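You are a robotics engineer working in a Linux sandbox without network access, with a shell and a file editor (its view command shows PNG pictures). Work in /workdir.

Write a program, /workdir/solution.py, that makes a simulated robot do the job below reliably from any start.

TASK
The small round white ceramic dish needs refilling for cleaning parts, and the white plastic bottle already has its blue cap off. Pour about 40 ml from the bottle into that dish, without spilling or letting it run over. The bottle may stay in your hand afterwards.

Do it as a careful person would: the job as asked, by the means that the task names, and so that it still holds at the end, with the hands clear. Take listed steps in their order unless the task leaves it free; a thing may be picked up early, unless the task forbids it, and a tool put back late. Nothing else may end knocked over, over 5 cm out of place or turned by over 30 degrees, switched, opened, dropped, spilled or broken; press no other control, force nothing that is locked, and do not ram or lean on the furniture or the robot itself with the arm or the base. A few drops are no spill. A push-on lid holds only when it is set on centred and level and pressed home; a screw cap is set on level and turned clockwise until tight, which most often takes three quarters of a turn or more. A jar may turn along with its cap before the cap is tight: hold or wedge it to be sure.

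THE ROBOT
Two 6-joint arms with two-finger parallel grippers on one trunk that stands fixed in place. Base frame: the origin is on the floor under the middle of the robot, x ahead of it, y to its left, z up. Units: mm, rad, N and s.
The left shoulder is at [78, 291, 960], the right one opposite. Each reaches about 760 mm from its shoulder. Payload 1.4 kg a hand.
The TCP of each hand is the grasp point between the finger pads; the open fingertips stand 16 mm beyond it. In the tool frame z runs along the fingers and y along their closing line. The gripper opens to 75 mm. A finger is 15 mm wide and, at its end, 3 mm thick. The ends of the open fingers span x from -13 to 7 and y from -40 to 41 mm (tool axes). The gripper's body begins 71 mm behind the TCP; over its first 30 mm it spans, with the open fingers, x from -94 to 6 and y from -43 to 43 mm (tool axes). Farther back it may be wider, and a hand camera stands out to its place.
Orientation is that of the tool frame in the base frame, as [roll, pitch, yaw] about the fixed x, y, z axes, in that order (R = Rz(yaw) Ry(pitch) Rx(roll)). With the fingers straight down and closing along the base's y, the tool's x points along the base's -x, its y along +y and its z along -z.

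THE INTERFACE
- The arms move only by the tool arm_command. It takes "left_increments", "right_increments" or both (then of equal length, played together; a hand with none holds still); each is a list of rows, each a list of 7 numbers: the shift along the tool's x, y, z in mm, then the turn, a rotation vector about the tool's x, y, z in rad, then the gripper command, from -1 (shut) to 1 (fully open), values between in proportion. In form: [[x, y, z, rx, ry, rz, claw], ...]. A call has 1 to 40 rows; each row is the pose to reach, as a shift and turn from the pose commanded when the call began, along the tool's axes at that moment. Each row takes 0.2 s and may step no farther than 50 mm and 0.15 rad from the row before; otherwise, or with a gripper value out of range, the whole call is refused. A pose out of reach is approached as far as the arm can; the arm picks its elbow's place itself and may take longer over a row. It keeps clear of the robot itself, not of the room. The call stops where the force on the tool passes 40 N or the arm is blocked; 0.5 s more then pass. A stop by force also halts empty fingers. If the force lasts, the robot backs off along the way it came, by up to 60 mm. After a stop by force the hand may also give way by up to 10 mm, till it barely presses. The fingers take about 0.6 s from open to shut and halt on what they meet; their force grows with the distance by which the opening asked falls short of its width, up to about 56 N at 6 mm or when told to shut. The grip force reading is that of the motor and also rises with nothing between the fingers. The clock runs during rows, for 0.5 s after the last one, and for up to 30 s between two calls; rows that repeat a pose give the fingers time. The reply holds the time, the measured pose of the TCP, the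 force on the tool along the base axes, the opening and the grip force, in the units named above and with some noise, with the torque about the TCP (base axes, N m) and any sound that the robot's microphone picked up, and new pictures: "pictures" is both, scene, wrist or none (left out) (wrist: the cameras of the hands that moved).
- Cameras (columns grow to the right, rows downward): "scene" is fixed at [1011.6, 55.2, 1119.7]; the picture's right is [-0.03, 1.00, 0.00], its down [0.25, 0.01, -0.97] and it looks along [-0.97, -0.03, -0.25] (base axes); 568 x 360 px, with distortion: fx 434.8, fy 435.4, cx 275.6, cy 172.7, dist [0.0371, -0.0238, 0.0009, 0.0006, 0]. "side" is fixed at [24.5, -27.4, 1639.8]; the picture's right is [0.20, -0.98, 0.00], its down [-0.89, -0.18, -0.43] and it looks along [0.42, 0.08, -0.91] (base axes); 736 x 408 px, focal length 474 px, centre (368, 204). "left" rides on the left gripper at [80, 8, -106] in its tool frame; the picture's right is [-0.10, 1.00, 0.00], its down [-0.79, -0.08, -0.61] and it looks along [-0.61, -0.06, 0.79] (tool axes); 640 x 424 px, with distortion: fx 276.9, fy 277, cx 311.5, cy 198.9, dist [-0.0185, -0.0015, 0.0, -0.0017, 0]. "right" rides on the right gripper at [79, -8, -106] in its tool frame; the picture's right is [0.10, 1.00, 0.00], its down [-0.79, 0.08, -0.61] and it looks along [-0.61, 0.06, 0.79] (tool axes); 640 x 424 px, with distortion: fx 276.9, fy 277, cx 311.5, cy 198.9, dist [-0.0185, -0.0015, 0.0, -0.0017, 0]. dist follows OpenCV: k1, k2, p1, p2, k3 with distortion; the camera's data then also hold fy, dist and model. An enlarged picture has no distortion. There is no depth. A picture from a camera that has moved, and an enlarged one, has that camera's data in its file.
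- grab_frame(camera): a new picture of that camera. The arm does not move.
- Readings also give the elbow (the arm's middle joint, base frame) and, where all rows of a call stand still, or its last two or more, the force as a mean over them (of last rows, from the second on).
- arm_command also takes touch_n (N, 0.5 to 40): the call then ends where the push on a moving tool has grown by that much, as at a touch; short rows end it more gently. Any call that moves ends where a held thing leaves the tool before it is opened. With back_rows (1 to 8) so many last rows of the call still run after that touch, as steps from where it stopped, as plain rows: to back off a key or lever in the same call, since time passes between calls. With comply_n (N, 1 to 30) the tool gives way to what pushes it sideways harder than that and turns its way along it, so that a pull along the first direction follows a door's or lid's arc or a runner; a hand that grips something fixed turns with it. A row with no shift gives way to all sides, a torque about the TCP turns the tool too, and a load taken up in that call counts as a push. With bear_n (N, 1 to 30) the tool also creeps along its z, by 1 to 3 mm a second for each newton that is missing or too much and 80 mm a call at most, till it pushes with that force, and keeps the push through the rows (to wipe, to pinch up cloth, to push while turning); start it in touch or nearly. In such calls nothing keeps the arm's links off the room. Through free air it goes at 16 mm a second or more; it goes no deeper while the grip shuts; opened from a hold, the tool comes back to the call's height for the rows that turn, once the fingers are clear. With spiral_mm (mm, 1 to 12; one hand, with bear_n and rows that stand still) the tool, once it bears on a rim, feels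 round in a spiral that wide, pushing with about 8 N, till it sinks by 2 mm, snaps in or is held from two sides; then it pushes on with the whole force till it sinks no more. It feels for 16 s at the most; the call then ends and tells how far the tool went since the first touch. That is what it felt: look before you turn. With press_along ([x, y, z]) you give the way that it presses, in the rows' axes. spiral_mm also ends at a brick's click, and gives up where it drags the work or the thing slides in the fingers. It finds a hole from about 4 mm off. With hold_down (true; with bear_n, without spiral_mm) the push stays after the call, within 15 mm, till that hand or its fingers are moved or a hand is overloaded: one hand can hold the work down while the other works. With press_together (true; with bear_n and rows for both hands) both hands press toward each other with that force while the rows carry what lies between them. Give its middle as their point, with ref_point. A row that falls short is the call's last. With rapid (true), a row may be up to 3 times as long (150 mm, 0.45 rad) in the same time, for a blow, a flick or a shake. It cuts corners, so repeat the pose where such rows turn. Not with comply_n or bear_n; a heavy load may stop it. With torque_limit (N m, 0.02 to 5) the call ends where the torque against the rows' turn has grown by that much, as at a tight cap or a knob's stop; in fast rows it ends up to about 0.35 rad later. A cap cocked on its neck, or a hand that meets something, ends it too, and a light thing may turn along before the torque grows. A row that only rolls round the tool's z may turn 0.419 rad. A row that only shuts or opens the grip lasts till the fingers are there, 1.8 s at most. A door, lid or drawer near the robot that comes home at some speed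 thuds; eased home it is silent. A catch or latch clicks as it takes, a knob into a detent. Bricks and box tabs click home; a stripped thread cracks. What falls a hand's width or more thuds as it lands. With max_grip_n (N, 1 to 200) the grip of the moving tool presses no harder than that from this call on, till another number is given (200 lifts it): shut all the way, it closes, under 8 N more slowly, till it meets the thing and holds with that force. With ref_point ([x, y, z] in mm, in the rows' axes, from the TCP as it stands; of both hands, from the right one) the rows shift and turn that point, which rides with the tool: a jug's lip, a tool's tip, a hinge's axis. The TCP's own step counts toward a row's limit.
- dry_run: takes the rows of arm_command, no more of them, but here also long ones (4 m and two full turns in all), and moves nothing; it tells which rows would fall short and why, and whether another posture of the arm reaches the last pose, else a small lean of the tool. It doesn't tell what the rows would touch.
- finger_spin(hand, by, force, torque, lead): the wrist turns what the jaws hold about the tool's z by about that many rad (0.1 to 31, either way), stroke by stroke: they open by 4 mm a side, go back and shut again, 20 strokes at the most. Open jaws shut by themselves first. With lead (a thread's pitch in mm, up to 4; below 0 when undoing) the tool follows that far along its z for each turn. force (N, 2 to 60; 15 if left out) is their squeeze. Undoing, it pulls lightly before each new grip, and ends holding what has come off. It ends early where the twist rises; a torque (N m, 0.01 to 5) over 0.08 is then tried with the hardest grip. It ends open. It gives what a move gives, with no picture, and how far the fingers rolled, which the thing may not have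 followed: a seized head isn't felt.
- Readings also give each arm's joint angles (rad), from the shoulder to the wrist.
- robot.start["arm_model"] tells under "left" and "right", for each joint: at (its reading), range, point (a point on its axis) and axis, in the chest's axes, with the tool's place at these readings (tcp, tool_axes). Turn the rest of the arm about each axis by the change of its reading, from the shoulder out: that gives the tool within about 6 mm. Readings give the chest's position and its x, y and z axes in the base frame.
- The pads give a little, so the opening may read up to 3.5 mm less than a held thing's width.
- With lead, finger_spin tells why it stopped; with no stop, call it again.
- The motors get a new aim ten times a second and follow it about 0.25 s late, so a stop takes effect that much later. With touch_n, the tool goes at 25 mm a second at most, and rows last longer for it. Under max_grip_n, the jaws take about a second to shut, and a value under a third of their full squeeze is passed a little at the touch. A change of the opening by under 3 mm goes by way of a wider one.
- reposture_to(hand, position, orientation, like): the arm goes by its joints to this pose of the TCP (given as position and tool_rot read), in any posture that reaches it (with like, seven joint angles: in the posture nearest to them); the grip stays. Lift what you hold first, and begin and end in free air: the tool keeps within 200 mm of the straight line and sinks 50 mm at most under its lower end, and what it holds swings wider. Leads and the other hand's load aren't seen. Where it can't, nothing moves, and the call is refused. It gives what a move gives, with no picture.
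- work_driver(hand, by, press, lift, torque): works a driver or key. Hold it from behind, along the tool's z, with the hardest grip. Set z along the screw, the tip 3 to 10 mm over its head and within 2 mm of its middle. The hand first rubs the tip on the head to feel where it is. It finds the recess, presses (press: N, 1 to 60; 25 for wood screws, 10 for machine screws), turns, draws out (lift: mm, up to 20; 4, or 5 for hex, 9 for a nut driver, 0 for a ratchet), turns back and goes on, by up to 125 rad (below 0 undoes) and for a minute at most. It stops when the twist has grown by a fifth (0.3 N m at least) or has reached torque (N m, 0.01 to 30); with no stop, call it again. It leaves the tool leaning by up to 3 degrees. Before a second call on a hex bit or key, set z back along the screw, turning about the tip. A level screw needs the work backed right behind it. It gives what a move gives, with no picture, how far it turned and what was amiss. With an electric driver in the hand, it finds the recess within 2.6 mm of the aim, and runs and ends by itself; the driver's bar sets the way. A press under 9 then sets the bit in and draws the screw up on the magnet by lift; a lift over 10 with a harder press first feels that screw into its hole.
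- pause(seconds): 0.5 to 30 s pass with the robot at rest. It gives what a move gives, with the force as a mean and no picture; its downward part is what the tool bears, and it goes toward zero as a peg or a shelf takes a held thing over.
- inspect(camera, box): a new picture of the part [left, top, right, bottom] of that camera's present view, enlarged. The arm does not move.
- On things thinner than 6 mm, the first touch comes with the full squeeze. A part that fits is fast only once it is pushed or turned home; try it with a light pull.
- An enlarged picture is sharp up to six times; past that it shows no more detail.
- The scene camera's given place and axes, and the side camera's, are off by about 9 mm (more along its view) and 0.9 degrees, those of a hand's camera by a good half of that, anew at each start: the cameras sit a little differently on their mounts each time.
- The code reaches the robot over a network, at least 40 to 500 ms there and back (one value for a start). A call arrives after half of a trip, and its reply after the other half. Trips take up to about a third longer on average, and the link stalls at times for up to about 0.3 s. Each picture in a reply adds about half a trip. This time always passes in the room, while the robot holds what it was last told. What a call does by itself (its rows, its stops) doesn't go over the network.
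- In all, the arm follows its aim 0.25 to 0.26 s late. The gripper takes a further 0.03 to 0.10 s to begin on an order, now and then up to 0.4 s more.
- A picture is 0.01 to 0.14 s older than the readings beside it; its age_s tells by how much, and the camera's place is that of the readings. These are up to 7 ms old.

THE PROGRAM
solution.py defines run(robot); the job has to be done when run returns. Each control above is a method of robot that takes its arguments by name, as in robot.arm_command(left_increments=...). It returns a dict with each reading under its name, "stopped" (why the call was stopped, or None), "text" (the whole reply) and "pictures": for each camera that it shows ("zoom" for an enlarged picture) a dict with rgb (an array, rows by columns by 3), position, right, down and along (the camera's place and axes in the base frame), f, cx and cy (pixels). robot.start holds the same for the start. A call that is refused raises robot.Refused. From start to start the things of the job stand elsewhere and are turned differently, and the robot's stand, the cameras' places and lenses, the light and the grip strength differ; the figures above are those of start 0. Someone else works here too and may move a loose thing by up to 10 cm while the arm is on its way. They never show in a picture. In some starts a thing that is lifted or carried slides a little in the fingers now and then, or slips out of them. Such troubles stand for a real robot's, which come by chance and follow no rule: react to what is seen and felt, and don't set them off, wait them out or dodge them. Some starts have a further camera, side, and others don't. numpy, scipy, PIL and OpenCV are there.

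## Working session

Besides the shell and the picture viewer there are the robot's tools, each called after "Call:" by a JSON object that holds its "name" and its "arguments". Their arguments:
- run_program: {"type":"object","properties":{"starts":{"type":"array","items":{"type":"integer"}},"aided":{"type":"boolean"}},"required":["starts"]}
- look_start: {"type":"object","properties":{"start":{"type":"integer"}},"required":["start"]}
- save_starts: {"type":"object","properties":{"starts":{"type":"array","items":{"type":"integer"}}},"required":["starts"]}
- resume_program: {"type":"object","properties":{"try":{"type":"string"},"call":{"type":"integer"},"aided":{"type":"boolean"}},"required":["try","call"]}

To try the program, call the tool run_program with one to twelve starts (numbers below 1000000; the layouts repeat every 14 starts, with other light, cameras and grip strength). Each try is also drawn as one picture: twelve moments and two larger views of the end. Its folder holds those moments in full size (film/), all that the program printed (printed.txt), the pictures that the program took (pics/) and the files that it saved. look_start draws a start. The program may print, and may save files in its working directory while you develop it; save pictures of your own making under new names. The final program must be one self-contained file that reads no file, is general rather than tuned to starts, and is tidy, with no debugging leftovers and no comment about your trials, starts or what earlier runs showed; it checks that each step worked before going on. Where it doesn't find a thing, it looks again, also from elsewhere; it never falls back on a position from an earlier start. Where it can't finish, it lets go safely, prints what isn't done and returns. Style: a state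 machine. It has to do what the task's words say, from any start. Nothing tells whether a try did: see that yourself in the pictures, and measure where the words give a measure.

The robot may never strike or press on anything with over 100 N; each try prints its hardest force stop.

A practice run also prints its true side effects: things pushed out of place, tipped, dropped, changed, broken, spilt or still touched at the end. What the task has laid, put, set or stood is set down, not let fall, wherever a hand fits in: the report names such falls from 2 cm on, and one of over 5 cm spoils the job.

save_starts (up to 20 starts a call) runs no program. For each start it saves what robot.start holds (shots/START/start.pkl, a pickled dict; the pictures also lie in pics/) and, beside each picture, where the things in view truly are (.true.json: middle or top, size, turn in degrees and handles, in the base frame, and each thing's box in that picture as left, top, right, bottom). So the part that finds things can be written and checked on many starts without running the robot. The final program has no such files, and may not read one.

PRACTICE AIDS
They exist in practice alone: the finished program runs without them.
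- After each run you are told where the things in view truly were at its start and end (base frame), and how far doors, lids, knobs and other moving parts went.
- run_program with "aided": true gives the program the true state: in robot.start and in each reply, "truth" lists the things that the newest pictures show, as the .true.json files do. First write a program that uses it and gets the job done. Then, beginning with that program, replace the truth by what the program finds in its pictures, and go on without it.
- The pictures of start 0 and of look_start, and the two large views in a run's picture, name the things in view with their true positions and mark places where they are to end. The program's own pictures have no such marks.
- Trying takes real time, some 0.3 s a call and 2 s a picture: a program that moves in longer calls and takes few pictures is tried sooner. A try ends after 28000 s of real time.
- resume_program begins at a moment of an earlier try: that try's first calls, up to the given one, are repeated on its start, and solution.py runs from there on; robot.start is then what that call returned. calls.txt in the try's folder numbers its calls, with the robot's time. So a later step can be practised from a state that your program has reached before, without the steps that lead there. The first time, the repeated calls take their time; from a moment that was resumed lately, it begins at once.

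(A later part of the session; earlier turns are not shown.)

View /tmp/levels.png

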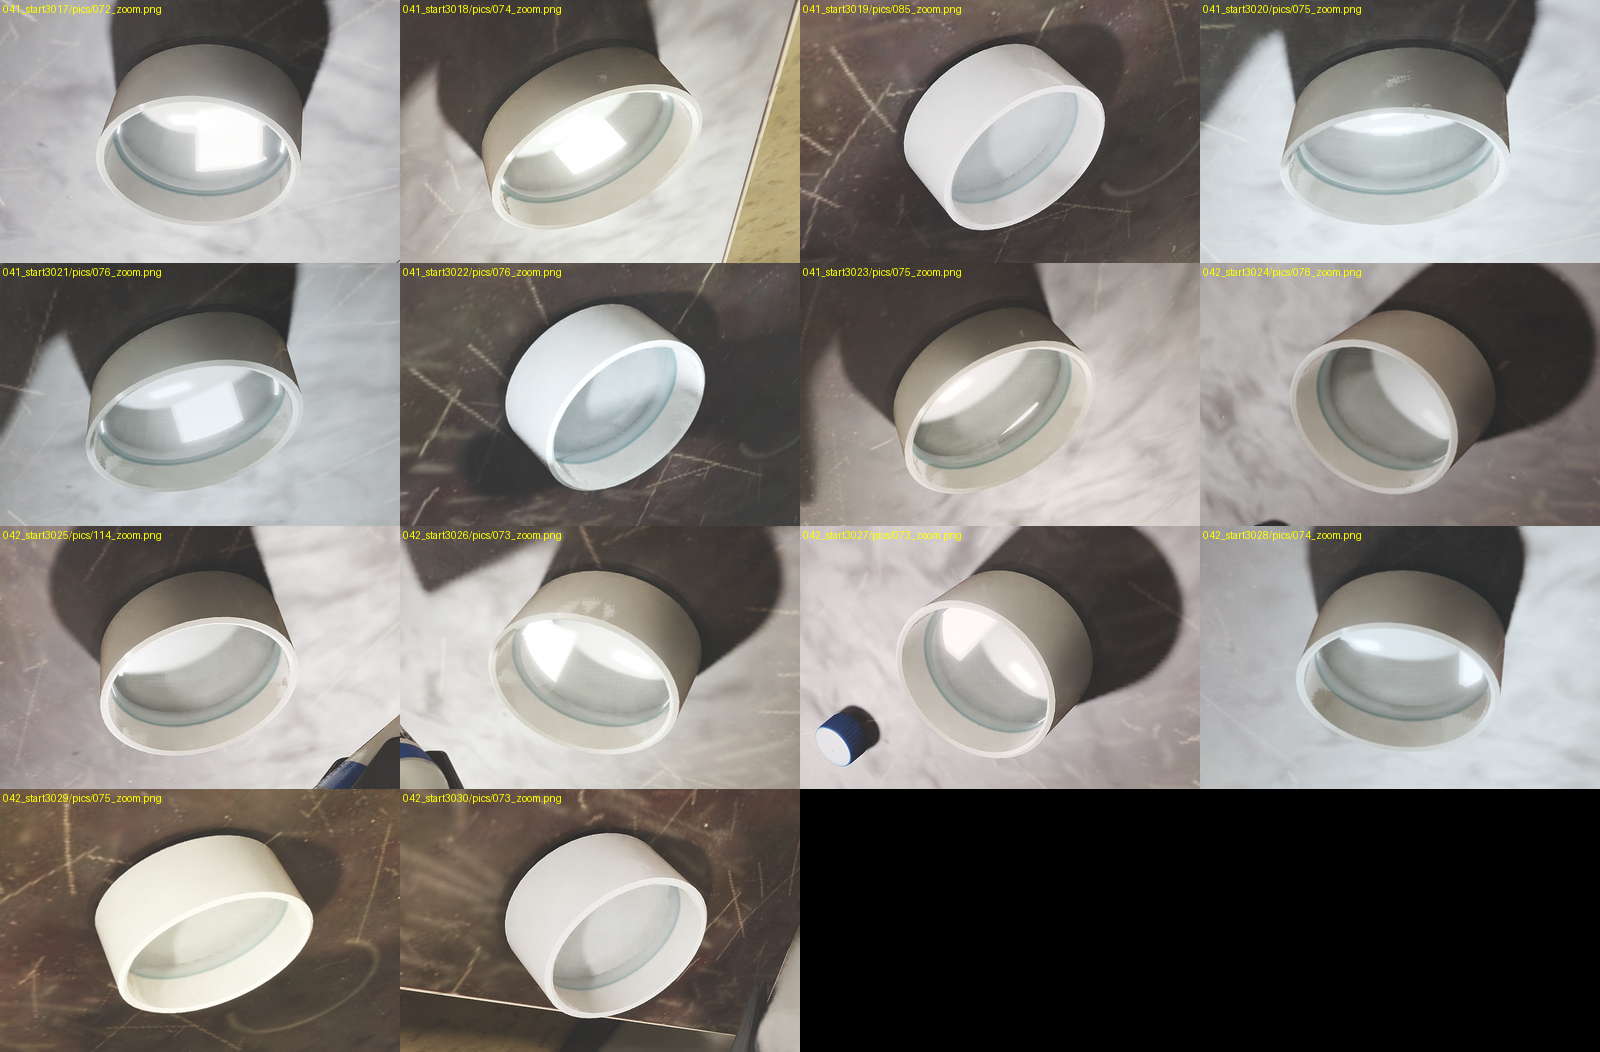

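View /workdir/runs/042_start3025/film.png

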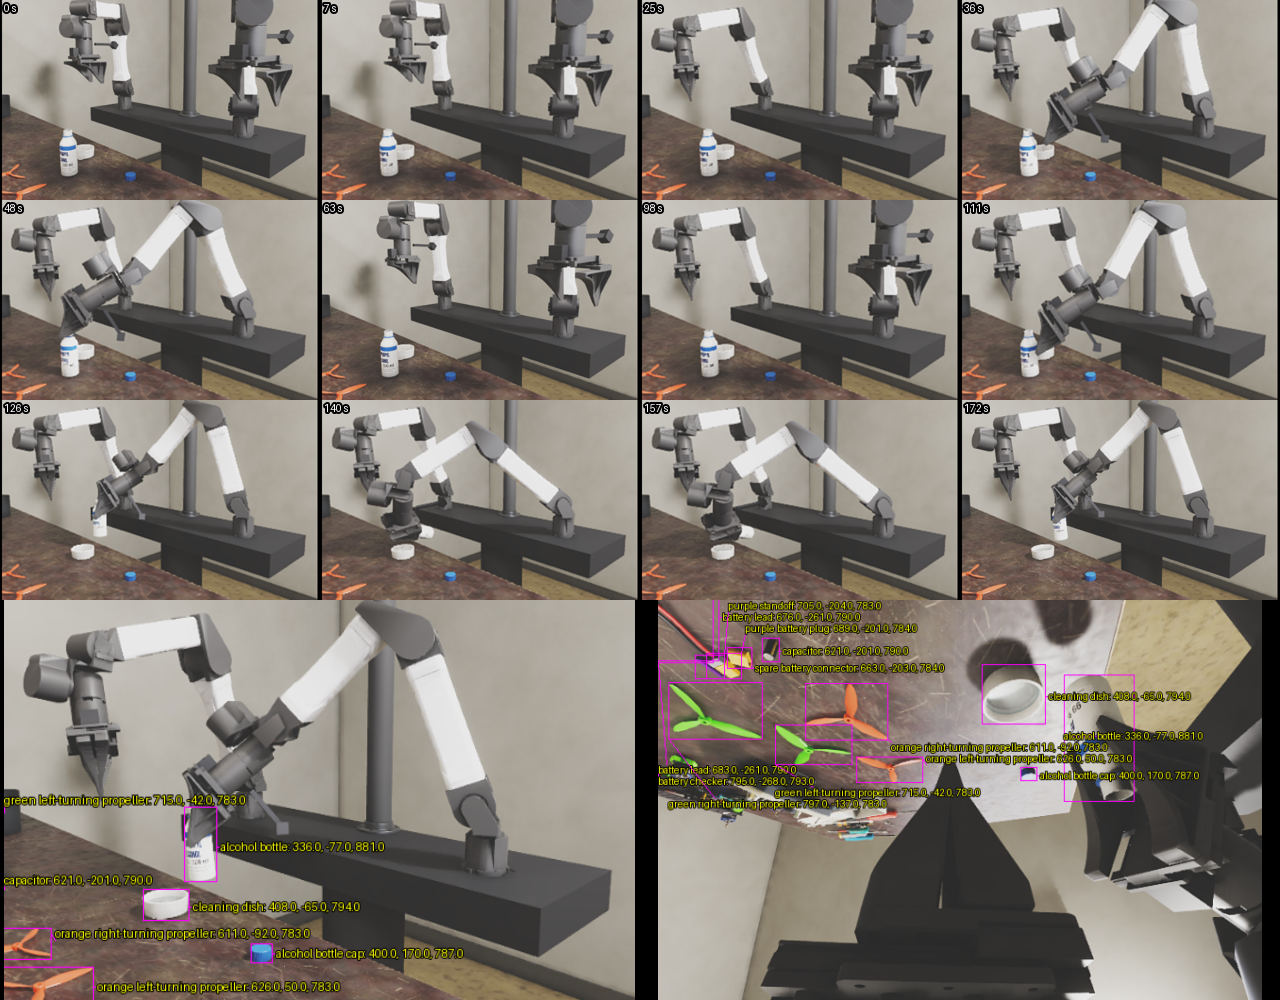

